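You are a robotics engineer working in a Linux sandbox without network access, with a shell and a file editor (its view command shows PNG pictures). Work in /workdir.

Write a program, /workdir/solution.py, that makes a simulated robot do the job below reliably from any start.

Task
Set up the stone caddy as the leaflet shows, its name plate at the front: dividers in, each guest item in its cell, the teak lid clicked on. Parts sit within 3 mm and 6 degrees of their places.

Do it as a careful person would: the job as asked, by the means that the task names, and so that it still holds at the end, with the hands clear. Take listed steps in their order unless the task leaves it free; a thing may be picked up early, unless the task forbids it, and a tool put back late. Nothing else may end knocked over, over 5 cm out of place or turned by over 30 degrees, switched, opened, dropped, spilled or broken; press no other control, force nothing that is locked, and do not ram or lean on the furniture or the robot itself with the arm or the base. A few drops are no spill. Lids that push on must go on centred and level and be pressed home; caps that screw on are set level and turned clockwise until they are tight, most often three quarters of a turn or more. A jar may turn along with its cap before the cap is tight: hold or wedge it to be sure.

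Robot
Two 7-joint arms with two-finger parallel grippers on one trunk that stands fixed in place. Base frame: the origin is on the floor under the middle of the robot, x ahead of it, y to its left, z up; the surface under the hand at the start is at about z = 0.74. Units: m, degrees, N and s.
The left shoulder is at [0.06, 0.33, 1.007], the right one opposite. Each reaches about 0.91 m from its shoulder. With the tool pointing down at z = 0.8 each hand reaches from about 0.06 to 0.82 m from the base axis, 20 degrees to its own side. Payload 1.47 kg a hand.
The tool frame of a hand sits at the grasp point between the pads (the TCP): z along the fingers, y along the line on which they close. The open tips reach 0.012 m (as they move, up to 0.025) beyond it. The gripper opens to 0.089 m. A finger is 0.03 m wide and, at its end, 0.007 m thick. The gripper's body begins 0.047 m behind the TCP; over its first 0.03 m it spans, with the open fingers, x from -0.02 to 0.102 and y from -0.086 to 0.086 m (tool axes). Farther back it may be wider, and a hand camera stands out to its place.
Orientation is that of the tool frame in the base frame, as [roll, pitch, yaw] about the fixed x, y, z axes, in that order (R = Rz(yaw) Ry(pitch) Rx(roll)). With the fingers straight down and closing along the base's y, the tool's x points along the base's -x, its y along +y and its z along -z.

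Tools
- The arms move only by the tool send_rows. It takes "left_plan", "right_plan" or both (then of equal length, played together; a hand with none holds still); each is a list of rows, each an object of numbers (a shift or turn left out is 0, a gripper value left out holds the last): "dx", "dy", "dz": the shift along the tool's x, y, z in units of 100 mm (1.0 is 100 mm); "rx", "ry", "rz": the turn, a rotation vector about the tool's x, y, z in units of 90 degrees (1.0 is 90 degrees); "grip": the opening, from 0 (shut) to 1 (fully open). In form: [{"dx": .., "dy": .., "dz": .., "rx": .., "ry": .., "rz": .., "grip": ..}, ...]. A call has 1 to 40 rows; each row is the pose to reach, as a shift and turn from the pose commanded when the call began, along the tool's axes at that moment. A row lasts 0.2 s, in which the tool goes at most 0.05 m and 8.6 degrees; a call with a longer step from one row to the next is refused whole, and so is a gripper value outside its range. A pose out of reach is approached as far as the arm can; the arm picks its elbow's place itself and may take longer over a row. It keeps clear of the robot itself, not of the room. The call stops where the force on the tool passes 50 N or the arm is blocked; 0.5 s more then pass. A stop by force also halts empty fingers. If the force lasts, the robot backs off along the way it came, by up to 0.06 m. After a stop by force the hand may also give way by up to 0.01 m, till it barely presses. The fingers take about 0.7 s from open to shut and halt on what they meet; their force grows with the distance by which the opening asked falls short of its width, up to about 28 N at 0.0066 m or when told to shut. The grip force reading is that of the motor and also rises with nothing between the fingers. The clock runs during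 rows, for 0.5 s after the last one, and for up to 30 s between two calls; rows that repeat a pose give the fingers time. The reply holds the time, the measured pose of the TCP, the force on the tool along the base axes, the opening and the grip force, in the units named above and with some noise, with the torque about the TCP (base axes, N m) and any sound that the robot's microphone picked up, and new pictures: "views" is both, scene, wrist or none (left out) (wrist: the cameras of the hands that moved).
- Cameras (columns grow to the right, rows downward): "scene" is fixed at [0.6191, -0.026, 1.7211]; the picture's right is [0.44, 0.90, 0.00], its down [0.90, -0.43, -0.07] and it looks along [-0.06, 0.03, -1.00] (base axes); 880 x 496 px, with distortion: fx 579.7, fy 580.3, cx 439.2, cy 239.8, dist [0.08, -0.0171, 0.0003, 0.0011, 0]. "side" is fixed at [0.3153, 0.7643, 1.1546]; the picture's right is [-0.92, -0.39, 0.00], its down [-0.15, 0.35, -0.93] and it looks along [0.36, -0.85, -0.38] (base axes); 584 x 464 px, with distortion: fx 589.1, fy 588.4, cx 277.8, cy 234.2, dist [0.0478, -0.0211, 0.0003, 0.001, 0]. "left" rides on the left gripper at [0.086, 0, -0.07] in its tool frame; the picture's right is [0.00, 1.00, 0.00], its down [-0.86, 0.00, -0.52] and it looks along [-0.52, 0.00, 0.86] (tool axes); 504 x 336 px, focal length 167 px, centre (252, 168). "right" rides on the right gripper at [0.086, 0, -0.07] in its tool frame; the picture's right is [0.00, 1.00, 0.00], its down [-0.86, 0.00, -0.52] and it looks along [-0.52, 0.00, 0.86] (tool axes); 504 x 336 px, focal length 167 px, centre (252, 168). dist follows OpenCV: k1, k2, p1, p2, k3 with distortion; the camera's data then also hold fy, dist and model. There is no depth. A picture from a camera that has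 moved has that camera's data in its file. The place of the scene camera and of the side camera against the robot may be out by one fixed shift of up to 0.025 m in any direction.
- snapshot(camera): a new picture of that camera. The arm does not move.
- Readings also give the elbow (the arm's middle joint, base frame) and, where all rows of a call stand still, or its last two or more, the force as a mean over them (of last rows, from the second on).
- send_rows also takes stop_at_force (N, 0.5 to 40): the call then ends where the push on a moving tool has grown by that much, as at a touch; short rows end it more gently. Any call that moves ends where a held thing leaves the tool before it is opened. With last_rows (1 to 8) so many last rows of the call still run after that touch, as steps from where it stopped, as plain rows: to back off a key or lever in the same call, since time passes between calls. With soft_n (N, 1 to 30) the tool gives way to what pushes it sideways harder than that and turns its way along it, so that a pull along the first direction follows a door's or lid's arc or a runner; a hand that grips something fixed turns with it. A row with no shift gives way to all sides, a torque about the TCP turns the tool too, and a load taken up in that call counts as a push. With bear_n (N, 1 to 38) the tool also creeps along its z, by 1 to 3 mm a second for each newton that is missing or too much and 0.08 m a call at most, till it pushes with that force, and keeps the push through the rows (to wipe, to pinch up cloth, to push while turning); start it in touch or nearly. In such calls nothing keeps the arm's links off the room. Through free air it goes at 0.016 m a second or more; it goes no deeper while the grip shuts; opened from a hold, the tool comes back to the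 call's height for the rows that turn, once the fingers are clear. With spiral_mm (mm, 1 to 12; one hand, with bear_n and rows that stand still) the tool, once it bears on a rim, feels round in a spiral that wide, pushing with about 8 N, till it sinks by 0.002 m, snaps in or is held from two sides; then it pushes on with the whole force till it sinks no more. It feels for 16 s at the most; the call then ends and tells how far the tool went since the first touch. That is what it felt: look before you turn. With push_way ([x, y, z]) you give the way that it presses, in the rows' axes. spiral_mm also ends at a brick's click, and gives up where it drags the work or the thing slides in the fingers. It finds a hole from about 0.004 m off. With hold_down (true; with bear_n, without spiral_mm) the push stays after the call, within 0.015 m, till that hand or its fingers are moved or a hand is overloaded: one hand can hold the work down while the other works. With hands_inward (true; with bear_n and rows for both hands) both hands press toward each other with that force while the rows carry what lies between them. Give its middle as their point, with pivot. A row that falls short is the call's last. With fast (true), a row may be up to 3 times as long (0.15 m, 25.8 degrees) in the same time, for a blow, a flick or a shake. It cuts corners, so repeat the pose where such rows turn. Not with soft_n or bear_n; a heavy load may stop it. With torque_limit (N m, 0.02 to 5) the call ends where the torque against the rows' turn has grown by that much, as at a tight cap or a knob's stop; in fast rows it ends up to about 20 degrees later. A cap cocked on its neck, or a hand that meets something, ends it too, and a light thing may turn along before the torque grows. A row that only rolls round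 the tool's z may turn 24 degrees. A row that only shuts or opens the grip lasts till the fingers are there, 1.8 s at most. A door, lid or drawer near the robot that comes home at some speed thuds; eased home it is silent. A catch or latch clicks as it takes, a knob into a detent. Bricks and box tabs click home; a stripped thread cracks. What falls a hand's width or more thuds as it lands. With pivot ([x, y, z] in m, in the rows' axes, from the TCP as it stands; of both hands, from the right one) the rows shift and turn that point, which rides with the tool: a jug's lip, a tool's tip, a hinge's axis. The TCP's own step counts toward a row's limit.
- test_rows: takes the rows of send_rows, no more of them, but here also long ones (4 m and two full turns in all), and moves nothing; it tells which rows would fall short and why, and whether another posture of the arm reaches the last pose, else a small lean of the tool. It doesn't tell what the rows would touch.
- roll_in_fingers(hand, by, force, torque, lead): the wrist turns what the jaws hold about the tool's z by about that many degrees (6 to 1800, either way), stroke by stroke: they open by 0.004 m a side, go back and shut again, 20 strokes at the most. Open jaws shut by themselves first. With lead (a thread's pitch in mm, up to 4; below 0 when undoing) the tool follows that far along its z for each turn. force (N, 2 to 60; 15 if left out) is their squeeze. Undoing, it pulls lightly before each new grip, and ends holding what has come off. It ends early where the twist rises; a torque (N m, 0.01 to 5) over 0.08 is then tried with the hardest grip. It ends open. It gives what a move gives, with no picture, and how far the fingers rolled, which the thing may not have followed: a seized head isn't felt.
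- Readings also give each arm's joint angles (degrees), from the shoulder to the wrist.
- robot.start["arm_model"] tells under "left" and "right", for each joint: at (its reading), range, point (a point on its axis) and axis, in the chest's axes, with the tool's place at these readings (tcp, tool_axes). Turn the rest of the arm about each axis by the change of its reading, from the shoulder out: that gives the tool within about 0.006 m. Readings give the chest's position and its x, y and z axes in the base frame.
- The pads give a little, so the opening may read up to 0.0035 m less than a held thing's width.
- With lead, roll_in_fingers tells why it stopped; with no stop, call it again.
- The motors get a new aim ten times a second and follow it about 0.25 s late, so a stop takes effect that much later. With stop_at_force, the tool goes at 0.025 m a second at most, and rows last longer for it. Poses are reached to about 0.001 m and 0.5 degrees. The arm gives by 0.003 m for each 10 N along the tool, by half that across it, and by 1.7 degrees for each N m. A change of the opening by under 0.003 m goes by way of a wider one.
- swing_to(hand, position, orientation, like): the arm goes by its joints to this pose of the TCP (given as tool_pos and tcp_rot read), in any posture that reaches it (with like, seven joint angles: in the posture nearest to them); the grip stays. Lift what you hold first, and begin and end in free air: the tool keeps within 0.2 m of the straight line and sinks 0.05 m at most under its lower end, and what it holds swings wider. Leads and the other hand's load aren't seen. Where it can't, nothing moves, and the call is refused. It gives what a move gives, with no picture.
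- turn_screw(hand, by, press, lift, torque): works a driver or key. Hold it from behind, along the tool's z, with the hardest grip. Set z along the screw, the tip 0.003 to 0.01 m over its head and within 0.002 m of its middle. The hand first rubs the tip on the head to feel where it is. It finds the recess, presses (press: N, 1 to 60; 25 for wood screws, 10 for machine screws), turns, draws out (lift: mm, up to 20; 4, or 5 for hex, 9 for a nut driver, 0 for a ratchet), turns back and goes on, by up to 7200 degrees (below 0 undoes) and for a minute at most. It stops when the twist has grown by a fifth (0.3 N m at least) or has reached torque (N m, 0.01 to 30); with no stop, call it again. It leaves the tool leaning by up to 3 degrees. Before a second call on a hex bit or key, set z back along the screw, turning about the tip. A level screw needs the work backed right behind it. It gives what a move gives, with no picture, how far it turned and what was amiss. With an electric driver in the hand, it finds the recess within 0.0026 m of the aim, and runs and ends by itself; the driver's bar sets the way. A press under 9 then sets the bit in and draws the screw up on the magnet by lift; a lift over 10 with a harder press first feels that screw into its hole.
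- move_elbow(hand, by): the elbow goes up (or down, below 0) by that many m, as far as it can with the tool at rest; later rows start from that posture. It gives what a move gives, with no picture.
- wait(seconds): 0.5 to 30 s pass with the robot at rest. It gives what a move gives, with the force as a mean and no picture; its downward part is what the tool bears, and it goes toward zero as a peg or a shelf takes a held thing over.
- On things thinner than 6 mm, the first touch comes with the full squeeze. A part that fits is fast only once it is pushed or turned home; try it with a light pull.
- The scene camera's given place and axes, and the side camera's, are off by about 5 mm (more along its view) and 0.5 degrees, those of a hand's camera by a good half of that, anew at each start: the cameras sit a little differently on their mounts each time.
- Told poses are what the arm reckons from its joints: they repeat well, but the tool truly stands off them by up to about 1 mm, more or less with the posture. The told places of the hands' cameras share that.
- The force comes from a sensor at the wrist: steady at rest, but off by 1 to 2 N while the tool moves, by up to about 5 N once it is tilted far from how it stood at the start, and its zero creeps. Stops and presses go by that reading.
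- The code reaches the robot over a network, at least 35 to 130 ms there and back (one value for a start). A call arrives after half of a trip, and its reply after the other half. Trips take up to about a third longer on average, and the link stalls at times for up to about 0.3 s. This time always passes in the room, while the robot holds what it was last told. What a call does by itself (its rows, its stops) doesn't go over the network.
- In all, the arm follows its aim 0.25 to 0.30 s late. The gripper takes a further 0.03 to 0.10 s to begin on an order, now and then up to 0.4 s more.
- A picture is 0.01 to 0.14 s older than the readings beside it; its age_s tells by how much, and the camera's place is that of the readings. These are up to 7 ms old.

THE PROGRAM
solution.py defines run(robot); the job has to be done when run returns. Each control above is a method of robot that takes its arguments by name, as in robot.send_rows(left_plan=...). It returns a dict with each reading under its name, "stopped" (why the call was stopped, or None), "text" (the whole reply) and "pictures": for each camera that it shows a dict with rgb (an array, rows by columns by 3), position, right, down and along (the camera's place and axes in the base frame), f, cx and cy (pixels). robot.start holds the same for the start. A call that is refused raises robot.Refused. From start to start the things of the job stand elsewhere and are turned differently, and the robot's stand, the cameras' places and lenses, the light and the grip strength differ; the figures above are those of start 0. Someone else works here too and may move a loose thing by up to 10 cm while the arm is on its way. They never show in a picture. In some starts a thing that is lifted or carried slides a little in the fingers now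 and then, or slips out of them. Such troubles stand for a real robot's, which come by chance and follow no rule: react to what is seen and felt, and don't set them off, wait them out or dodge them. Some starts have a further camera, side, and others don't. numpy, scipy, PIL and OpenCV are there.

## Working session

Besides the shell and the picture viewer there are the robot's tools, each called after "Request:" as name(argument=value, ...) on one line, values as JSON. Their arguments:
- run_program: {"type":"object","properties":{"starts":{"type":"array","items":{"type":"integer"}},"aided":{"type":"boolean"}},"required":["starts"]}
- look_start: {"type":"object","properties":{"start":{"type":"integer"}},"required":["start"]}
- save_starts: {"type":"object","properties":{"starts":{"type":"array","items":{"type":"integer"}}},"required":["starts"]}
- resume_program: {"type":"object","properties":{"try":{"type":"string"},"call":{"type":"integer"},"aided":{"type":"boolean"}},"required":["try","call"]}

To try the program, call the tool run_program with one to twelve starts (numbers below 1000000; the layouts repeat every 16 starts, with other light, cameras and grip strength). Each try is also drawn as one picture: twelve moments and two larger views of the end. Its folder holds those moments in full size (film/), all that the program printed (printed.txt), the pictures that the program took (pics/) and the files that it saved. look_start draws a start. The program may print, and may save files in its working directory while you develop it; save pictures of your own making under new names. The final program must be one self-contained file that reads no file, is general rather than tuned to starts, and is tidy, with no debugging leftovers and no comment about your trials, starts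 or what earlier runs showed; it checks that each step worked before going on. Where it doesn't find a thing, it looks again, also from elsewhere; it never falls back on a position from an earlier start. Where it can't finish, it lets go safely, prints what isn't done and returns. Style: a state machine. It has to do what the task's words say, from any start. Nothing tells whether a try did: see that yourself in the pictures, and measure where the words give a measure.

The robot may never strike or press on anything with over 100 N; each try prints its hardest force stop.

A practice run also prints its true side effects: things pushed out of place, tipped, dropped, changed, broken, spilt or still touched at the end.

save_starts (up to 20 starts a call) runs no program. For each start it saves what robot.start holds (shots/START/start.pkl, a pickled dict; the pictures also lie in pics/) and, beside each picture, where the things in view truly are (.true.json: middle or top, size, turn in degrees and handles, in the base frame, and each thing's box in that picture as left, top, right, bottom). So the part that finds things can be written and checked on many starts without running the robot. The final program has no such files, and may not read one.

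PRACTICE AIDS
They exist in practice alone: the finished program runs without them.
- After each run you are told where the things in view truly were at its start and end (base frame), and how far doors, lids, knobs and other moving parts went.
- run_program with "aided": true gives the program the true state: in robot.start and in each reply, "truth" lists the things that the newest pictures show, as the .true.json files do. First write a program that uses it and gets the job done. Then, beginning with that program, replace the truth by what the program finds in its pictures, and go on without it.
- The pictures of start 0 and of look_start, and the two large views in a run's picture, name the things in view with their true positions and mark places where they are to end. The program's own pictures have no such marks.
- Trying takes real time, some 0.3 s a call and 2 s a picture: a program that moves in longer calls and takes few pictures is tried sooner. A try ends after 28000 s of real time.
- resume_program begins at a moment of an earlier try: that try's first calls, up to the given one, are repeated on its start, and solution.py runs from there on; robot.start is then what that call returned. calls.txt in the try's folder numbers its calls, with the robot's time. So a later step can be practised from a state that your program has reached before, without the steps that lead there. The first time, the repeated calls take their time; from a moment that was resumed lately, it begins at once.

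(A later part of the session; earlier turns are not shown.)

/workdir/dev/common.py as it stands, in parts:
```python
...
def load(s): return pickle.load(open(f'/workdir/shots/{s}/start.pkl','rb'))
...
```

```bash
cd /workdir; cat src/c_parts.py
```

```text
# ---------------------------------------------------------------------------------------------
# The parts
# ---------------------------------------------------------------------------------------------

TABLE = 0.74
RIM, FLOOR, PITCH = 0.040, 0.014, 0.045     # the caddy's rim, its floor and its cells' spacing
CADDY_HALF, WALL = np.array([0.077, 0.0545]), 0.012
STAND_FLOOR, STAND_TOP, DIVIDER_HEIGHT = 0.006, 0.017, 0.040

# Colours as log(red / green), log(blue / green), measured against the table in the same picture:
# that of grey things, and from there each hue's range of directions and its least strength.
GREY = np.array([0.12, -0.095])
HUES = {'teal': (163, 215, 0.30), 'blue': (115, 158, 0.33), 'purple': (45, 100, 0.20),
        'pink': (-18, 35, 0.14), 'wood': (-63, -28, 0.13), 'yellow': (-95, -65, 0.28)}


def caddy_shape():
    """The name plate is on the side toward -y."""
    (a, b), (c, d) = CADDY_HALF, CADDY_HALF - WALL
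    shape = Shape(Block((-a, a), (-b, b), (0, FLOOR)),
                  *(Block((-a, a), (s * d, s * b), (0, RIM)) for s in (-1, 1)),
                  *(Block((s * c, s * a), (-b, b), (0, RIM)) for s in (-1, 1)))
    up = (0, 0, 1)
    for s in (-1, 1):
        shape.add_line((-a, s * b, RIM), (a, s * b, RIM), up, (0, s, 0))
        shape.add_line((s * a, -b, RIM), (s * a, b, RIM), up, (s, 0, 0))
        shape.add_line((-c, s * d, RIM), (c, s * d, RIM), up, (0, -s, 0), (-PITCH / 2, PITCH / 2))
        shape.add_line((s * c, -d, RIM), (s * c, d, RIM), up, (-s, 0, 0), (0,))
    return shape


def leaflet_shape():
    """The board, in a frame that leans with it: x along its foot, z up its face."""
    half, height = 0.2115, 0.303
    shape = Shape(Block((-half, half), (0, 0.005), (0, height)))
    shape.add_line((-half, 0, 0), (half, 0, 0), (0, -1, 0), (0, 0, -1))
    for s in (-1, 1):
        shape.add_line((s * half, 0, 0), (s * half, 0, 0.2), (0, -1, 0), (s, 0, 0))
    return shape


def stand_shape():
    """The dividers' stand: a plate with three pairs of rails along x."""
    rails = [Block((-0.036, 0.036), (y - 0.007, y + 0.007), (0, STAND_TOP))
             for y in (-0.045, 0, 0.045)]
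    return Shape(Block((-0.04, 0.04), (-0.065, 0.065), (0, STAND_FLOOR)), *rails)


def carton_shape():
    block = Block((-0.0184, 0.0184), (-0.0184, 0.0184), (0, 0.058))
    return Shape(block).add_block_edges(block)


def bottle_shape():
    body, cap = Drum(0.018, 0, 0.068), Drum(0.0125, 0.079, 0.092)
    shape = Shape(body, Drum(0.014, 0.068, 0.075), Drum(0.010, 0.075, 0.079), cap)
    shape.add_ring(0.0175, 0, -1).add_ring(0.0125, 0.079, -1).add_ring(0.012, 0.092, 1)
    return shape.add_limbs(body, cap)


def jar_shape():
    body = Drum(0.018, 0, 0.0465)
    shape = Shape(body, Drum(0.014, 0.0465, 0.0535)).add_ring(0.0175, 0, -1)
    return shape.add_ring(0.018, 0.0465, 1).add_ring(0.0135, 0.0535, 1).add_limbs(body)


def lid_shape():
    drum = Drum(0.018, 0, 0.014)
    return Shape(drum).add_ring(0.0178, 0, -1).add_ring(0.0178, 0.014, 1).add_limbs(drum)


class Thing:
    """Something on the table.

    colours: its main colour, then others that it shows; contents: those of what may be in it.
    rests: the ways it can lie on the table, by name and the usual one first, each as its pose
    over a spot and the turn after which it looks the same (0 if round). Where it lies in none of
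    them, on or against something, its rest is 'astray'.
    cap: the shape of its dark end, if it has one.
    """

    def __init__(self, name, shape, colours, rests, contents=()):
        self.name, self.shape, self.rests = name, shape, rests
        self.colours, self.contents = colours, contents
        self.top, self.period = shape.high[2], rests['upright'][1]
        self.pose, self.rest, self.cap = None, next(iter(rests)), None

    @property
    def middle(self):
        return apply(self.pose, self.shape.middle)


class Part(Thing):
    """Something that goes into the caddy.

    home: its pose there. entry: how far above that it first meets something. grasps: the ways to
    hold it; the first, its head, is the one by which it goes in. marks: what tells its top from
    its foot where its outline doesn't; each has points, the way that they face, and a step that
    leads from them to plain surface on either side.
    """

    def __init__(self, name, shape, colours, rests, home, entry, grasps, marks=()):
        super().__init__(name, shape, colours, rests)
        self.home, self.entry, self.marks = home, entry, marks
        self.grasps, self.head = grasps, grasps[0]
        self.is_divider = 'racked' in rests
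        self.placed = self.held = False
        self.fell_near = None       # where it may have fallen, till that has been looked into
        self.looked = []            # the spots at which it has been sought in vain since
        self.in_doubt = False       # whether it may be the other way up
        self.tried = []             # the poses of the finger tips that have failed to take it

    def lose(self, place):
        """Notes that it has got away near this place."""
        self.pose, self.fell_near, self.looked = None, np.array(place), []
        self.placed = self.held = False

    def forget(self):
        """Notes that it is no longer where it was. If it lay astray, it will be close by."""
        if self.rest == 'astray':
            self.lose(self.middle)
        self.pose = None

    def has_failed(self, tips):
        return any(length((tips - other)[:3, 3]) < 0.007 and abs(tips[:3, 1] @ other[:3, 1]) > 0.95
                   for other in self.tried)

    def turned_over(self, pose):
        """The pose the other way up, with its body in the same space."""
        return pose @ shift(z=2 * self.shape.core[2]) @ turn('y', 180)

    def spins(self):
        """The turns about its own axis after which it is as it was."""
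        return [turn('z', angle) for angle in range(0, 360, self.period or 15)]


def make_caddy():
    return Thing('caddy', caddy_shape(), ('grey',), {'upright': (np.eye(4), 180)}, (*HUES, 'dark'))


def make_leaflet():
    colours = ('grey', 'dark', *HUES)
    return Thing('leaflet', leaflet_shape(), colours, {'upright': (turn('x', -30), 360)})


def make_stand():
    return Thing('stand', stand_shape(), ('dark', 'grey'), {'upright': (np.eye(4), 180)})


def on_its_side(shape):
    return shift(0, shape.high[2] / 2, shape.high[1]) @ turn('x', 90)


def divider_grasps(size):
    """By the faces, at either end and from all round; and, for where it lies flat, from edge to
    edge at one end."""
    half = DIVIDER_HEIGHT / 2
    by_faces = [Grasp((-end * (size / 2 - half), 0, half), 0.005, way=DOWN @ turn('y', end * slant))
                for slant in (0, 15, 30, 45, 68, 90, 112, 135, 158, 180) for end in (-1, 1)]
    by_edges = [Grasp((size / 2 - inset, -0.0017 * face, half), DIVIDER_HEIGHT,
                      way=turn('z', -slant * face) @ turn('x', 90 * face) @ turn('z', spin))
                for inset, slant in ((0.015, 0), (-0.002, 0), (0.008, 25))
                for face in (-1, 1) for spin in (0, 180)]
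    return by_faces + by_edges


def make_divider(name, size, notches, edge, home, entry, off_middle):
    """The notches are in its upper edge (1) or its lower one (-1)."""
    block = Block((-size / 2, size / 2), (-0.0025, 0.0025), (0, DIVIDER_HEIGHT))
    shape, half = Shape(block).add_block_edges(block, {edge: notches}), DIVIDER_HEIGHT / 2
    rests = {'racked': (shift(z=STAND_FLOOR), 180), 'upright': (np.eye(4), 180),
             'fallen': (on_its_side(shape), 180)}
    grasps = [Grasp((off_middle, 0, 0.021), 0.005)] + divider_grasps(size)
    slots = [(x, 0.0015, half + edge * z) for x in notches for z in (0.004, 0.008, 0.012, 0.016)]
    marks = [[apply(turn('z', side), item) for item in (slots, (0, 1, 0), (0.008, 0, 0))]
             for side in (0, 180)]
    return Part(name, shape, ('wood',), rests, home, entry, grasps, marks)


def cell_pose(column, row):
    return shift(column * PITCH, row * PITCH / 2, FLOOR)


def make_item(name, shape, colours, period, home, head, waist, marks=(), entry=DIVIDER_HEIGHT):
    """An item can be taken by its waist from above, from the side and from below; if it is short
    enough, also from end to end."""
    rests = {'upright': (np.eye(4), period), 'fallen': (on_its_side(shape), 180 if period else 360)}
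    size = shape.high[2]
    most = 45 if size > 0.03 else 38        # the slant that keeps the camera off the table
    slants = (0, 15, -15, 30, -30, 45, -most, 90, -90, 180 - most)
    grasps = [head] + [waist.slanted(slant, size) for slant in slants]
    if size < FULL_GAP - 0.024:
        grasps += [Grasp((0, 0.004, size / 2), size, waist.gentle, turn('x', -90) @ turn('z', spin))
                   for spin in (0, 180)]
    return Part(name, shape, colours, rests, home, entry, grasps, marks)


def make_bottle(name, colour, column):
    bottle = make_item(name, bottle_shape(), (colour, 'grey', 'dark'), 0, cell_pose(column, 1),
                       Grasp((0, 0, 0.080), 0.025), Grasp((0, 0, 0.042), 0.036))
    bottle.cap = Shape(bottle.shape.solids[-1])
    return bottle


def make_carton(name, colour, column):
    """Its marks are the line of print under its top."""
    line = [(0.0184, y, z) for y in np.linspace(-0.011, 0.011, 9) for z in (0.047, 0.048, 0.049)]
    marks = [[apply(turn('z', side), item) for item in (line, (1, 0, 0), (0, 0, 0.0055))]
             for side in range(0, 360, 90)]
    return make_item(name, carton_shape(), (colour,), 90, cell_pose(column, -1),
                     Grasp((0, 0, 0.042), 0.0368, True), Grasp((0, 0, 0.026), 0.0368, True), marks)


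def make_jar():
    return make_item('cotton jar', jar_shape(), ('grey',), 0, cell_pose(0, -1),
                     Grasp((0, 0, 0.0475), 0.0287), Grasp((0, 0, 0.022), 0.036))


def make_lid():
    """Its mark is the dark inner wall of its hollow underside."""
    out = np.array([turn('z', angle)[:3, 0] for angle in range(0, 360, 10)])
    return make_item('teak lid', lid_shape(), ('wood',), 0, shift(z=0.0465),
                     Grasp((0, 0, 0.004), 0.036), Grasp((0, 0, 0.006), 0.036),
                     [(out * 0.013, (0, 0, -1), out * 0.003)], 0.007)


def make_parts():
    """The parts in the leaflet's order. The back row is toward +y. A short divider is held
    beside its middle, where it crosses the long one."""
    crossings = (-PITCH / 2, PITCH / 2)
    shorts = [make_divider(which + ' short divider', 0.092, (0,), -1, standing(x, 0, FLOOR, 90),
                           DIVIDER_HEIGHT, -PITCH / 2)
              for which, x in zip(('first', 'second'), crossings)]
    return [make_divider('long divider', 0.137, crossings, 1, shift(z=FLOOR), RIM - FLOOR, 0),
            *shorts,
            make_bottle('shampoo', 'yellow', -1),
            make_bottle('body lotion', 'pink', 0),
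            make_bottle('shower gel', 'teal', 1),
            make_carton('bath salts', 'purple', -1),
            make_carton('shower cap', 'blue', 1),
            make_jar(),
            make_lid()]
```

```bash
cd /workdir; ls runs/040_start203/fits | grep -E "^(379|363|395)"; python - <<'E'
import cv2,glob,numpy as np
fs=sorted(glob.glob('runs/040_start203/fits/379_*'),key=lambda s:int(s.split('_')[-1][:-4]))
ims=[cv2.imread(f) for f in fs]
cv2.imwrite('dev/v_379.png',np.vstack([np.hstack(ims[-4:-2]),np.hstack(ims[-2:])]))
E
```

```text
363_78.jpg
363_79.jpg
379_82.jpg
379_83.jpg
379_84.jpg
379_85.jpg
379_86.jpg
379_87.jpg
395_88.jpg
395_89.jpg
```

View /workdir/dev/v_379.png

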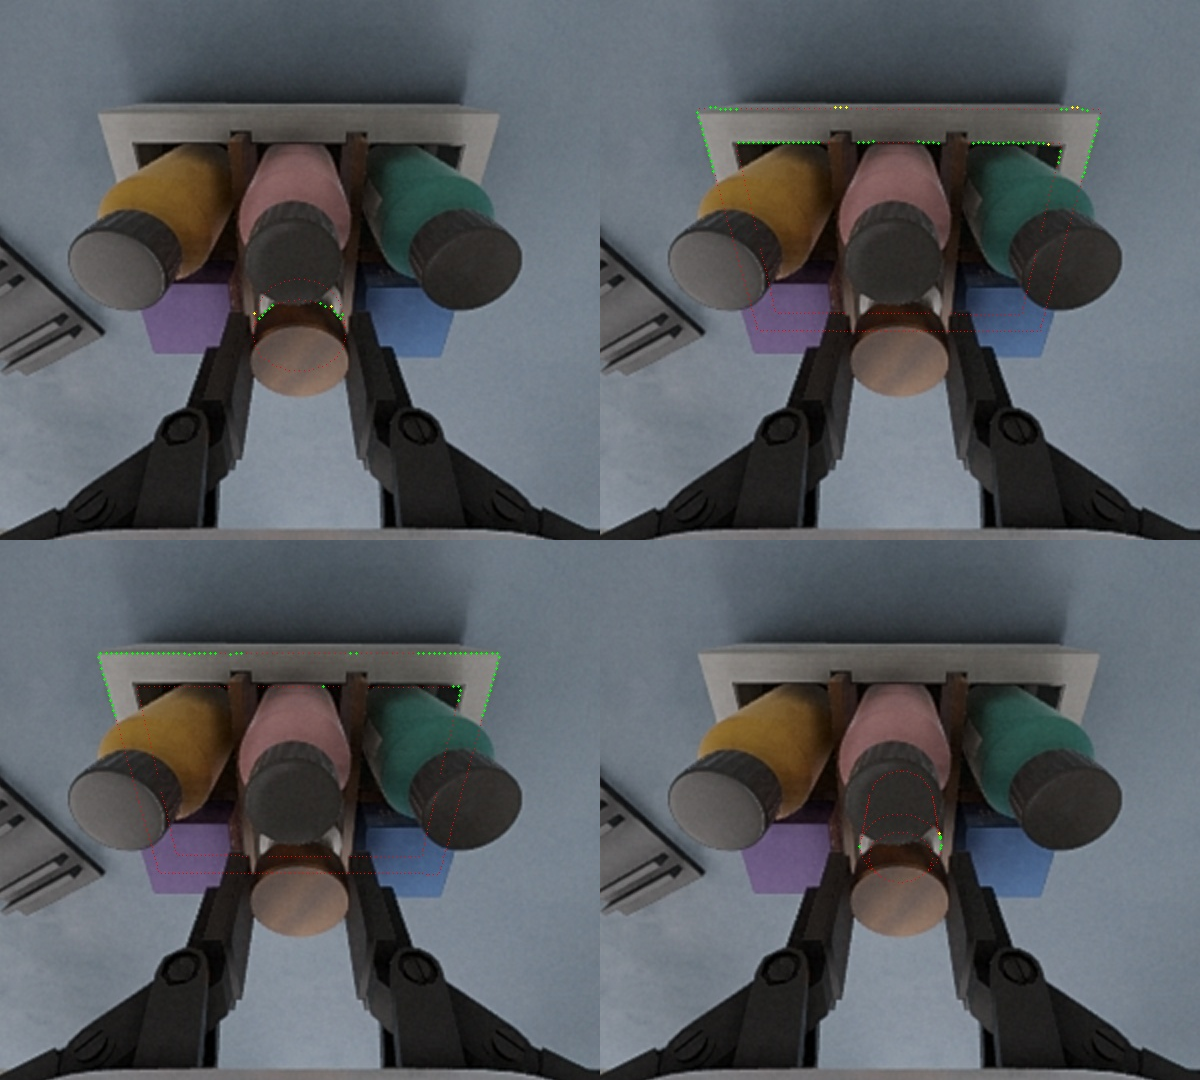

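```bash
cd /workdir; cat src/d_vision.py
```

```text
# ---------------------------------------------------------------------------------------------
# Vision
# ---------------------------------------------------------------------------------------------

def paint(mask, pixels):
    hull = cv2.convexHull(np.round(np.clip(pixels, -4e3, 4e3) * 8).astype(np.int32))
    cv2.fillConvexPoly(mask, hull, 1, shift=3)


def disc(radius):
    return cv2.getStructuringElement(cv2.MORPH_ELLIPSE, (2 * radius + 1, 2 * radius + 1))


class View:
    """A picture, sorted by colour, with the camera that took it."""

    def __init__(self, camera, picture, fixes, tool=None, gap=None):
        self.camera, self.fixes, self.tool, self.gap = camera, fixes, tool, gap
        self.told = shift(*(picture['position'] if tool is None else apply(tool, CAMERA_MOUNT)))
        axes = np.column_stack([picture[key] for key in ('right', 'down', 'along')])
        self.told[:3, :3] = Rotation.from_matrix(axes).as_matrix()
        self.focal = np.array([picture['f'], picture.get('fy', picture['f'])])
        self.centre = np.array([picture['cx'], picture['cy']]) - 0.5
        self.dist = np.asarray(picture.get('dist', np.zeros(5)), float)
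        self.rgb = np.asarray(picture['rgb'], np.float32)
        self.size = self.rgb.shape[:2]
        self.sort_colours()
        self.covered = self.own_hand() if tool is not None else np.zeros(self.size, bool)

    @property
    def pose(self):
        return self.told @ twist(self.fixes[self.camera])

    def sort_colours(self):
        logs = np.log(cv2.GaussianBlur(self.rgb, (0, 0), 0.8) + 4)
        sample = logs[::3, ::3].reshape(-1, 3)
        sample = sample[sample[:, 1] > np.log(60)]
        blueness = sample[:, 2] - sample[:, 0]
        counts, steps = np.histogram(blueness, 90, (-0.3, 0.6))
        counts = np.convolve(counts, np.hanning(9), 'same')
        peaks = (counts >= np.roll(counts, 1)) & (counts >= np.roll(counts, -1))
        bluest = steps[np.flatnonzero(peaks & (counts > 0.15 * counts.max()))[-1]]
        table = sample[np.abs(blueness - bluest) < 0.04]
        self.light = logs[..., 1] - np.median(table[:, 1])
        tint = (logs[..., ::2] - logs[..., 1:2]) - np.median(table[:, ::2] - table[:, 1:2], axis=0)
        self.tint = tint - GREY.astype(np.float32)
        strength = np.linalg.norm(self.tint, axis=2)
        hue = np.degrees(np.arctan2(self.tint[..., 1], self.tint[..., 0]))
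        self.masks = {name: ((hue - low) % 360 < high - low) & (strength > least)
                      for name, (low, high, least) in HUES.items()}
        coloured = np.any(list(self.masks.values()), axis=0)
        self.faint = {name: ((hue - low + 12) % 360 < high - low + 24) & (strength > 0.4 * least)
                      for name, (low, high, least) in HUES.items() if name != 'blue'}
        self.masks['table'] = ~coloured & (np.linalg.norm(tint, axis=2) < strength)
        plain = ~coloured & ~self.masks['table']
        self.masks['grey'] = plain & (self.light > -0.62)
        self.masks['dark'] = ~coloured & (self.light < -0.62)

    def own_hand(self):
        """The pixels that the camera's own gripper may cover."""
        mask = np.zeros(self.size, np.uint8)
        mask[290:] = 1
        for block in finger_blocks(self.gap):
            paint(mask, self.project(apply(self.tool, block.corners)))
        return cv2.dilate(mask, disc(2)) > 0

    def project(self, points, pose=None):
        seen = apply(inverse(self.pose if pose is None else pose), points)
        flat = seen[..., :2] / np.maximum(seen[..., 2:], 0.005)
        if self.dist.any():
            k1, k2, p1, p2, k3 = self.dist
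            x, y = flat[..., 0], flat[..., 1]
            r = np.minimum(x * x + y * y, 2.0)
            gain = 1 + r * (k1 + r * (k2 + r * k3))
            flat = np.stack([x * gain + 2 * p1 * x * y + p2 * (r + 2 * x * x),
                             y * gain + 2 * p2 * x * y + p1 * (r + 2 * y * y)], axis=-1)
        return flat * self.focal + self.centre

    def silhouette(self, shape, pose, grow=0, above=0.0):
        """The pixels that the shape covers, or as much of it as lies above a height: a mask, and
        the window of the picture that it fills."""
        corners = apply(pose, shape.corners)
        pixels = self.project(np.maximum(corners, (-np.inf, -np.inf, above)))
        low = np.clip(pixels.min(0) - grow - 1, 0, np.array(self.size[::-1]) - 1).astype(int)
        high = np.clip(pixels.max(0) + grow + 2, low + 1, self.size[::-1]).astype(int)
        mask = np.zeros((high - low)[::-1], np.uint8)
        for solid in shape.spans:
            if corners[solid, 2].max() > above:
                paint(mask, pixels[solid] - low)
        if grow:
            mask = cv2.dilate(mask, disc(grow))
        return mask > 0, np.s_[low[1]:high[1], low[0]:high[0]]

    def inside(self, pixels, margin=3):
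        last = np.array(self.size[::-1]) - 1
        return np.all((pixels > margin) & (pixels < last - margin), axis=-1)

    def open_to(self, pixels):
        """Which of the pixels are in the picture, and not covered by the camera's own gripper."""
        return self.inside(pixels) & (self.sample(self.covered, pixels[None])[0] < 0.1)

    def sample(self, image, pixels):
        flat = pixels.reshape(len(pixels), -1, 2).astype(np.float32)
        out = cv2.remap(image.astype(np.float32, copy=False), flat, None, cv2.INTER_LINEAR,
                        borderMode=cv2.BORDER_REPLICATE)
        return out.reshape(pixels.shape[:-1] + image.shape[2:])


def find_edges(view, shape, pose, colours, hiders, reach):
    """Seeks each visible edge point of the shape within reach pixels of where it should show.

    Returns the points (in the thing's frame), the pixels where they were found, the edges'
    normals there, which of them lie on the outline, and the number of points that were sought.
    """
    camera = view.pose
    points, tangents, outward, outline = shape.edges(apply(inverse(pose), camera[:3, 3]))
    placed = apply(pose, points)
    pixels = view.project(placed, camera)
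    along = view.project(apply(pose, points + tangents * 0.001), camera) - pixels
    keep = view.inside(pixels) & (np.linalg.norm(along, axis=1) > 0.12 * view.focal[0] * 0.001
                                  / np.linalg.norm(placed - camera[:3, 3], axis=1))
    for other, its_pose in hiders:
        local = inverse(its_pose)
        starts = apply(local, placed)
        keep &= ~other.crosses(starts, apply(local, camera[:3, 3]) - starts, 0.0015)
    if keep.any():
        keep[keep] = view.sample(view.covered, pixels[keep, None])[:, 0] < 0.1
    if not keep.any():
        return np.zeros((0, 3)), np.zeros((0, 2)), np.zeros((0, 2)), np.zeros(0), 0
    points, outward, outline, pixels = points[keep], outward[keep], outline[keep], pixels[keep]
    along = unit(along[keep])
    normals = np.c_[-along[:, 1], along[:, 0]]
    off = view.project(apply(pose, points + outward * 0.001), camera) - pixels
    normals *= np.where((normals * off).sum(1) < 0, -1, 1)[:, None]

    steps = np.arange(-reach - 2, reach + 2.01, 0.5)
    grid = (pixels[:, None, None] + normals[:, None, None] * steps[:, None, None]
            + along[:, None, None] * np.array([-1.0, 0.0, 1.0])[:, None])
    profile = view.sample(view.rgb, grid).mean(2)
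    slope = (profile[:, 5:-3] - profile[:, 3:-5])
    strength = np.linalg.norm(slope, axis=2)
    own = np.any([view.faint.get(c, view.masks[c]) for c in colours], axis=0)
    if colours[0] == 'grey':
        own = view.masks['grey']
    own = view.sample(own, grid).mean(2)
    inner, outer = own[:, :-8], own[:, 8:]
    gate = inner * np.where(outline[:, None], 1 - 0.75 * outer, 1.0)
    if colours[0] == 'grey':
        gate = gate * np.where(slope.sum(2) < 0, 1.0, 0.4 * (1 - outer))
    peak = (strength >= np.roll(strength, 1, 1)) & (strength >= np.roll(strength, -1, 1))
    peak[:, [0, -1]] = False
    score = peak * gate * np.sqrt(strength) * np.exp(-0.5 * (steps[4:-4] / reach) ** 2)
    best, rows = np.clip(score.argmax(1), 1, score.shape[1] - 2), np.arange(len(score))
    before, at, after = (strength[rows, best + i] for i in (-1, 0, 1))
    where = steps[4:-4][best] + 0.25 * (before - after) / np.minimum(before - 2 * at + after, -1e-6)
    found = (score[rows, best] > 1.0) & (at > 7)
    pixels = pixels + normals * where[:, None]
    return points[found], pixels[found], normals[found], outline[found], len(points)


class Estimate:
    """A thing's pose as a fit may change it: by a twist about pivot, of the given spread
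    (metres and degrees). With in_hand, pose and pivot count from the tool of each view.
    A seventh unknown takes up the pixels by which blur makes the thing look thicker."""

    def __init__(self, shape, colours, pose, spread, pivot=None, in_hand=False):
        self.shape, self.colours, self.in_hand = shape, colours, in_hand
        self.start = pose
        self.pivot = shift(*apply(pose, shape.middle)) if pivot is None else pivot
        self.spread = np.r_[spread[:3], np.radians(spread[3:]), 0.4] + 1e-7
        self.change = np.zeros(7)
        self.matched = self.sought = 0

    @property
    def pose(self):
        return self.pivot @ twist(self.change[:6]) @ inverse(self.pivot) @ self.start

    @property
    def share(self):
        return self.matched / max(self.sought, 1)

    def frame(self, view):
        return view.tool if self.in_hand else np.eye(4)


def fit(sightings, hiders=(), reaches=(4, 3, 2, 1.5), camera_spread=None):
    """Fits estimates to the edges in views. sightings pairs each view with the estimates that
    it shows. With camera_spread, the mounting error of the views' camera is fitted too."""
    estimates = list(dict.fromkeys(e for _, shown in sightings for e in shown))
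    fix = np.zeros(6)
    spreads = np.concatenate([e.spread for e in estimates] + [np.full(6, 1e-7)])
    if camera_spread is not None:
        fix = sightings[0][0].fixes[sightings[0][0].camera]
        spreads[-6:] = np.r_[camera_spread[:3], np.radians(camera_spread[3:])]
    for reach in reaches:
        matches = []
        for e in estimates:
            e.sought = 0
        for view, shown in sightings:
            for e in shown:
                others = [(o.shape, o.frame(view) @ o.pose) for o in shown if o is not e]
                *found, sought = find_edges(view, e.shape, e.frame(view) @ e.pose, e.colours,
                                            list(hiders) + others, reach)
                matches.append((view, e, *found))
                e.sought += sought
        for _ in range(4):
            state = np.concatenate([e.change for e in estimates] + [fix])
            normal, pull = np.diag(spreads ** -2.0), -state / spreads ** 2
            for e in estimates:
                e.matched = 0
            for view, e, points, pixels, normals, outline in matches:
                camera, pivot = view.pose, e.frame(view) @ e.pivot
                placed = apply(e.frame(view) @ e.pose, points)
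                miss = ((view.project(placed, camera) - pixels) * normals).sum(1)
                miss += e.change[6] * outline
                seen, scaled = apply(inverse(camera), placed), normals * view.focal
                slope = np.c_[scaled, -(scaled * seen[:, :2]).sum(1) / seen[:, 2]] / seen[:, 2:]
                local = slope @ camera[:3, :3].T @ pivot[:3, :3]
                lever = apply(inverse(pivot), placed) - e.change[:3]
                rows, i = np.zeros((len(miss), len(spreads))), 7 * estimates.index(e)
                rows[:, i:i + 7] = np.c_[local, np.cross(lever, local), outline]
                rows[:, -6:] = -np.c_[slope, np.cross(seen, slope)]
                weight = 2.0 / (1 + (miss / (0.3 * reach)) ** 2) ** 2
                normal += rows.T @ (rows * weight[:, None])
                pull -= rows.T @ (weight * miss)
                e.matched += int((np.abs(miss) < 0.8).sum())
            step = np.linalg.solve(normal, pull)
            for i, e in enumerate(estimates):
                e.change = e.change + step[7 * i:7 * i + 7]
            fix += step[-6:]
```

```bash
cd /workdir; grep -h "  ! " runs/0[2-4]*/log.txt | sed -E 's/^[0-9]+ #[0-9]+ +//' | sed -E 's/[0-9.]+/N/g' | sort | uniq -c | sort -rn | head -20; echo; grep -l -i "passed 50\|force on" runs/*/log.txt | head; echo; grep -h "wide" runs/03[0-9]*/log.txt runs/040*/log.txt -B1 | grep -v "^--" | cut -c1-110 | paste - - | awk '{print}' | head -70
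```

```text
    192 ! send_rows None {'stops so far': 'N, the hardest at N N'}
     45 ! send_rows None {'stops so far': N}
     23 ! send_rows None {'heard': 'snap'}
     18 ! send_rows stopped in row N (right hand): the force on the tool changed by as much as was asked; the commanded pose now lies on the row's line, as far along as the tool got {'stops so far': 'N, the hardest at N N'}
     17 ! send_rows None {'heard': 'thud'}
     12 ! send_rows None {'left hand out of reach, approached as far as the arm can': "row N (row N: the arm would meet the robot's body; short by N m and N degrees)"}
      9 ! send_rows stopped in row N (left hand): the force on the tool changed by as much as was asked; the commanded pose now lies on the row's line, as far along as the tool got {'stops so far': N}
      7 ! send_rows stopped in row N (right hand): the force on the tool passed its limit at N N (the readings are from after the stop); the commanded pose is now the measured one {'stops so far': 'N, the hardest at N N'}
      7 ! send_rows stopped in row N (left hand): the held thing left the tool; the commanded pose is now the measured one {}
      6 ! swing_to None {'stops so far': 'N, the hardest at N N'}
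      5 ! send_rows stopped in row N (right hand): the held thing left the tool; the commanded pose is now the measured one {}
      5 ! send_rows stopped in row N (right hand): the held thing left the tool; the commanded pose is now the measured one {'heard': 'thud'}
      3 ! send_rows stopped in row N (left hand): the held thing left the tool; the commanded pose is now the measured one {'heard': 'thud'}
      2 ! send_rows stopped in row N (right hand): the arm was blocked; the commanded pose is now the measured one {'stops so far': 'N, the hardest at N N'}
      2 ! send_rows stopped in row N (left hand): the force on the tool changed by as much as was asked; the commanded pose now lies on the row's line, as far along as the tool got {'stops so far': 'N, the hardest at N N'}
      2 ! send_rows stopped in row N (left hand): the arm was blocked; the commanded pose is now the measured one {'stops so far': N}
      1 ! swing_to None {'stops so far': N}
      1 ! send_rows stopped in row N (right hand): the force on the tool changed by as much as was asked; the commanded pose now lies on the row's line, as far along as the tool got {'heard': 'snap'}
      1 ! send_rows stopped in row N (left hand): the force on the tool passed its limit at N N (the readings are from after the stop); the commanded pose is now the measured one {'stops so far': 'N, the hardest at N N'}
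      1 ! send_rows stopped in row N (left hand): the arm was blocked; the commanded pose is now the measured one {'stops so far': 'N, the hardest at N N'}

runs/015_start0/log.txt
runs/016_start0/log.txt
runs/025_start14/log.txt
runs/034_start30/log.txt

1542 #648 track caddy [-0.19 0.43 -0.00] [-0.00 -0.00 0.13] 131 174	1542 #648 wide 0.79 [-0.19 0.49]
426 #167 track caddy [0.15 0.16 -0.00] [-0.00 -0.00 -0.03] 323 402	426 #167 wide 0.80 [0.15 0.16]
139 #50 track caddy [0.09 0.11 0.00] [-0.00 0.00 -0.00] 281 334	139 #50 wide 0.84 [0.09 0.12]
206 #89 track caddy [-0.28 -0.23 -0.00] [-0.00 -0.00 -0.03] 299 386	206 #89 wide 0.77 [-0.28 -0.23]
267 #123 track caddy [0.15 0.22 0.00] [0.00 0.00 0.17] 298 369	267 #123 wide 0.81 [0.15 0.22]
172 #64 track caddy [-0.35 0.66 0.00] [-0.00 -0.00 0.07] 277 345	172 #64 wide 0.80 [-0.35 0.66]
220 #88 track caddy [0.14 -0.77 -0.00] [-0.00 -0.00 -0.10] 327 402	220 #88 wide 0.82 [0.14 -0.79]
168 #66 track caddy [-0.18 0.47 -0.00] [-0.00 0.00 0.15] 276 328	168 #66 wide 0.84 [-0.18 0.47]
280 #121 track caddy [-0.47 0.20 0.00] [-0.00 -0.00 -0.07] 236 313	280 #121 wide 0.75 [-0.47 0.20]
298 #109 track caddy [0.17 -0.13 0.00] [0.00 0.00 -0.01] 243 331	298 #109 wide 0.73 [0.17 -0.13]
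347 #134 track caddy [-0.18 0.07 -0.00] [-0.00 -0.00 -0.04] 328 386	347 #134 wide 0.86 [-0.16 0.07]
398 #159 track caddy [-0.25 0.18 0.00] [0.00 0.00 0.15] 278 391	398 #159 wide 0.71 [-0.25 0.18]
703 #305 track caddy [0.57 0.49 0.00] [-0.00 0.00 -0.12] 109 144	703 #305 wide 0.76 [0.57 0.49]
798 #349 track caddy [-0.12 -0.39 -0.00] [0.00 -0.00 0.12] 65 106	798 #349 wide 0.61 [-0.12 -0.39]
854 #377 track caddy [0.08 -0.01 -0.00] [-0.00 0.00 0.04] 64 120	854 #377 wide 0.53 [0.08 -0.01]
216 #82 track caddy [0.08 0.61 0.00] [0.00 0.00 0.02] 268 335	216 #82 wide 0.80 [0.08 0.61]
268 #108 track caddy [-0.35 -0.61 -0.00] [0.00 0.00 0.15] 278 377	268 #108 wide 0.74 [-0.37 -0.62]
321 #135 track caddy [0.25 0.07 -0.00] [-0.00 0.00 -0.20] 262 317	321 #135 wide 0.83 [0.25 0.07]
317 #135 track caddy [-0.18 0.28 0.00] [-0.00 -0.00 0.06] 303 367	317 #135 wide 0.84 [-0.18 0.28]
602 #272 track caddy [-0.30 0.33 -0.00] [-0.00 -0.00 -0.01] 133 173	602 #272 wide 0.77 [-0.30 0.33]
197 #72 track caddy [0.10 0.51 0.00] [0.00 -0.00 0.06] 271 334	197 #72 wide 0.81 [0.10 0.51]
248 #98 track caddy [-0.67 -0.45 -0.00] [-0.00 0.00 -0.14] 318 400	248 #98 wide 0.81 [-0.71 -0.46]
129 #48 track caddy [0.06 -0.15 0.00] [-0.00 -0.00 0.06] 278 328	129 #48 wide 0.85 [0.06 -0.15]
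234 #101 track caddy [-0.86 0.25 0.00] [-0.00 -0.00 0.02] 313 388	234 #101 wide 0.82 [-0.92 0.25]
204 #76 track caddy [-0.12 0.32 0.00] [-0.00 -0.00 0.01] 271 327	204 #76 wide 0.83 [-0.12 0.32]
139 #51 track caddy [0.10 0.15 -0.00] [0.00 -0.00 0.12] 281 336	139 #51 wide 0.84 [0.10 0.15]
351 #151 track caddy [0.30 0.23 -0.00] [0.00 -0.00 -0.10] 322 384	351 #151 wide 0.84 [0.32 0.24]
134 #50 track caddy [0.10 0.04 0.00] [-0.00 -0.00 0.04] 231 278	134 #50 wide 0.83 [0.10 0.04]
152 #52 track caddy [-0.03 0.72 0.00] [0.00 -0.00 0.07] 257 332	152 #52 wide 0.78 [-0.03 0.83]
345 #150 track caddy [-0.08 0.36 -0.00] [-0.00 0.00 0.02] 307 391	345 #150 wide 0.79 [-0.08 0.36]
303 #109 track caddy [-0.07 0.08 0.00] [0.00 -0.00 0.01] 267 327	303 #109 wide 0.82 [-0.07 0.08]
410 #163 track caddy [-0.29 0.04 0.00] [-0.00 -0.00 0.11] 297 356	410 #163 wide 0.83 [-0.29 0.04]
660 #282 track caddy [0.47 -0.28 0.00] [-0.00 0.00 -0.03] 171 215	660 #282 wide 0.85 [0.78 -0.29]
713 #309 track caddy [-0.04 0.29 0.00] [-0.00 0.00 0.00] 114 137	713 #309 wide 0.85 [-0.06 0.31]
858 #379 track caddy [-0.09 -0.09 0.00] [-0.00 -0.00 -0.07] 78 154	858 #379 wide 0.54 [-1.71 -0.17]
142 #51 track caddy [0.05 0.20 0.00] [0.00 -0.00 0.03] 273 332	142 #51 wide 0.83 [0.05 0.23]
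189 #75 track caddy [-0.08 -0.08 -0.00] [-0.00 -0.00 0.05] 321 401	189 #75 wide 0.80 [-0.08 -0.08]
```

```bash
cd /workdir; for r in 034_start30 025_start14; do echo == $r; grep -n -B14 -A3 "passed its limit" runs/$r/log.txt | cut -c1-230 | head -60; done; grep -l "arm was blocked" runs/*/log.txt
```

```text
== 034_start30
== 025_start14
560-1321 #466   ! send_rows stopped in row 6 (left hand): the arm was blocked; the commanded pose is now the measured one {'stops so far': 2}
561-1321 #466   EXC Setback('the left hand was stopped: stopped in row 6 (left hand): the arm was blocked; the commanded pose is now the measured one')
562-1321 #466 > recover shampoo left
563-1322 #467   ! send_rows None {'stops so far': 2}
564-1322 #467 > insert shampoo left
565-1323 #468   ! send_rows None {'stops so far': 2}
566-1324 #469   ! send_rows None {'stops so far': 2}
567-1324 #469   true-hold [-4.21 0.02 -5.23] tilt 8
568-1324 #469 hold shampoo [-0.17 -0.05 -0.86] [0.03 -0.00 -0.00] 38 110
569-1324 #469 track caddy [-0.25 -0.16 -0.00] [-0.00 -0.00 0.06] 294 297
570-1326 #470   ! send_rows None {'stops so far': 2}
571-1328 #471   ! send_rows None {'stops so far': 2}
572-1330 #472   ! send_rows None {'stops so far': 2}
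573-1332 #473   ! send_rows None {'stops so far': 2}
574:1334 #474   ! send_rows stopped in row 5 (left hand): the force on the tool passed its limit at 51 N (the readings are from after the stop); the commanded pose is now the measured one {'stops so far': '3, the hardest at 51 N'}
575:1334 #474   EXC Setback('the left hand was stopped: stopped in row 5 (left hand): the force on the tool passed its limit at 51 N (the readings are from after the stop); the commanded pose is now the measured one')
576-1334 #474 > recover shampoo left
577-1334 #475   ! send_rows None {'stops so far': '3, the hardest at 51 N'}
578-1334 #475 > insert shampoo left
--
664-1459 #531   ! send_rows None {'stops so far': '4, the hardest at 51 N'}
665-1460 #532   ! send_rows None {'stops so far': '4, the hardest at 51 N'}
666-1461 #533   ! send_rows None {'stops so far': '4, the hardest at 51 N'}
667-1461 #533 grip body lotion 24.90 21.60 slant 0.00 lean 0.00 play 12.00
668-1463 #534   ! send_rows None {'stops so far': '4, the hardest at 51 N'}
669-1463 #534 > insert body lotion right
670-1467 #535   ! send_rows None {'stops so far': '4, the hardest at 51 N'}
671-1468 #536   ! send_rows None {'stops so far': '4, the hardest at 51 N'}
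672-1468 #536   true-hold [-1.62 -0.45 -0.33] tilt 3
673-1468 #536 hold body lotion [-0.07 0.12 0.41] [-0.01 -0.00 -0.00] 66 112
674-1468 #536 track caddy [-0.15 0.49 0.00] [-0.00 -0.00 -0.00] 189 222
675-1470 #537   ! send_rows None {'stops so far': '4, the hardest at 51 N'}
676-1472 #538   ! send_rows None {'stops so far': '4, the hardest at 51 N'}
677-1474 #539   ! send_rows None {'stops so far': '4, the hardest at 51 N'}
678:1476 #540   ! send_rows stopped in row 6 (right hand): the force on the tool passed its limit at 50 N (the readings are from after the stop); the commanded pose is now the measured one {'stops so far': '5, the hardest at 51 N'
679:1476 #540   EXC Setback('the right hand was stopped: stopped in row 6 (right hand): the force on the tool passed its limit at 50 N (the readings are from after the stop); the commanded pose is now the measured one')
680-1476 #540 > recover body lotion right
681-1476 #541   ! send_rows None {'stops so far': '5, the hardest at 51 N'}
682-1476 #541 > insert body lotion right
683-1479 #542   ! send_rows None {'stops so far': '5, the hardest at 51 N'}
684-1480 #543   ! send_rows None {'stops so far': '5, the hardest at 51 N'}
685-1480 #543   true-hold [-1.24 0.15 -7.13] tilt 2
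686-1480 #543 hold body lotion [-0.10 -0.04 -1.04] [0.00 -0.00 0.00] 60 113
687-1480 #543 track caddy [-0.07 -0.01 0.00] [-0.00 -0.00 0.03] 204 237
688-1482 #544   ! send_rows None {'stops so far': '5, the hardest at 51 N'}
689-1484 #545   ! send_rows None {'stops so far': '5, the hardest at 51 N'}
690-1486 #546   ! send_rows None {'stops so far': '5, the hardest at 51 N'}
691:1487 #547   ! send_rows stopped in row 5 (right hand): the force on the tool passed its limit at 50 N (the readings are from after the stop); the commanded pose is now the measured one {'stops so far': '6, the hardest at 51 N'
692:1487 #547   EXC Setback('the right hand was stopped: stopped in row 5 (right hand): the force on the tool passed its limit at 50 N (the readings are from after the stop); the commanded pose is now the measured one')
693-1487 #547 > recover body lotion right
694-1488 #548   ! send_rows None {'stops so far': '6, the hardest at 51 N'}
695-1488 #548 > insert body lotion right
696-1491 #549   ! send_rows None {'stops so far': '6, the hardest at 51 N'}
697-1492 #550   ! send_rows None {'stops so far': '6, the hardest at 51 N'}
698-1492 #550   true-hold [-0.87 -0.33 -7.43] tilt 1
699-1492 #550 hold body lotion [-0.09 0.18 -1.36] [-0.06 -0.00 -0.00] 62 113
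700-1492 #550 track caddy [-0.10 0.11 0.00] [-0.00 -0.00 -0.06] 194 217
701-1494 #551   ! send_rows None {'stops so far': '6, the hardest at 51 N'}
702-1496 #552   ! send_rows None {'stops so far': '6, the hardest at 51 N'}
703-1498 #553   ! send_rows None {'stops so far': '6, the hardest at 51 N'}
runs/025_start14/log.txt
```

```bash
cd /workdir; python - <<'E'
import cv2,numpy as np,json
ims=[]
for n in ('365','381','415','446','478','536','551','528'):
    im=cv2.imread('runs/039_start203/pics/%s_left.png'%n)[40:240,162:342]
    j=json.load(open('runs/039_start203/pics/%s_left.json'%n)); print(n,np.round(j['position'],4),np.round(j['right'],2))
    im=cv2.resize(im,None,fx=2.2,fy=2.2,interpolation=cv2.INTER_CUBIC); cv2.putText(im,n,(5,20),0,.7,(0,255,255),2); ims.append(im)
cv2.imwrite('dev/v_lid203.png',np.vstack([np.hstack(ims[:4]),np.hstack(ims[4:])]))
E
```

```text
365 [0.744  0.1979 0.9431] [-0.01 -1.   -0.  ]
381 [0.7448 0.1983 0.9183] [-0.01 -1.    0.  ]
415 [0.7449 0.199  0.9189] [ 0.02 -1.    0.01]
446 [0.7442 0.1997 0.9156] [ 0.02 -1.   -0.  ]
478 [0.7446 0.1989 0.9171] [ 0.03 -1.    0.  ]
536 [0.7459 0.1978 0.9215] [ 0.03 -1.    0.01]
551 [0.7453 0.1977 0.9492] [-0.01 -1.    0.  ]
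528 [0.635  0.2779 0.856 ] [-0. -1.  0.]
```

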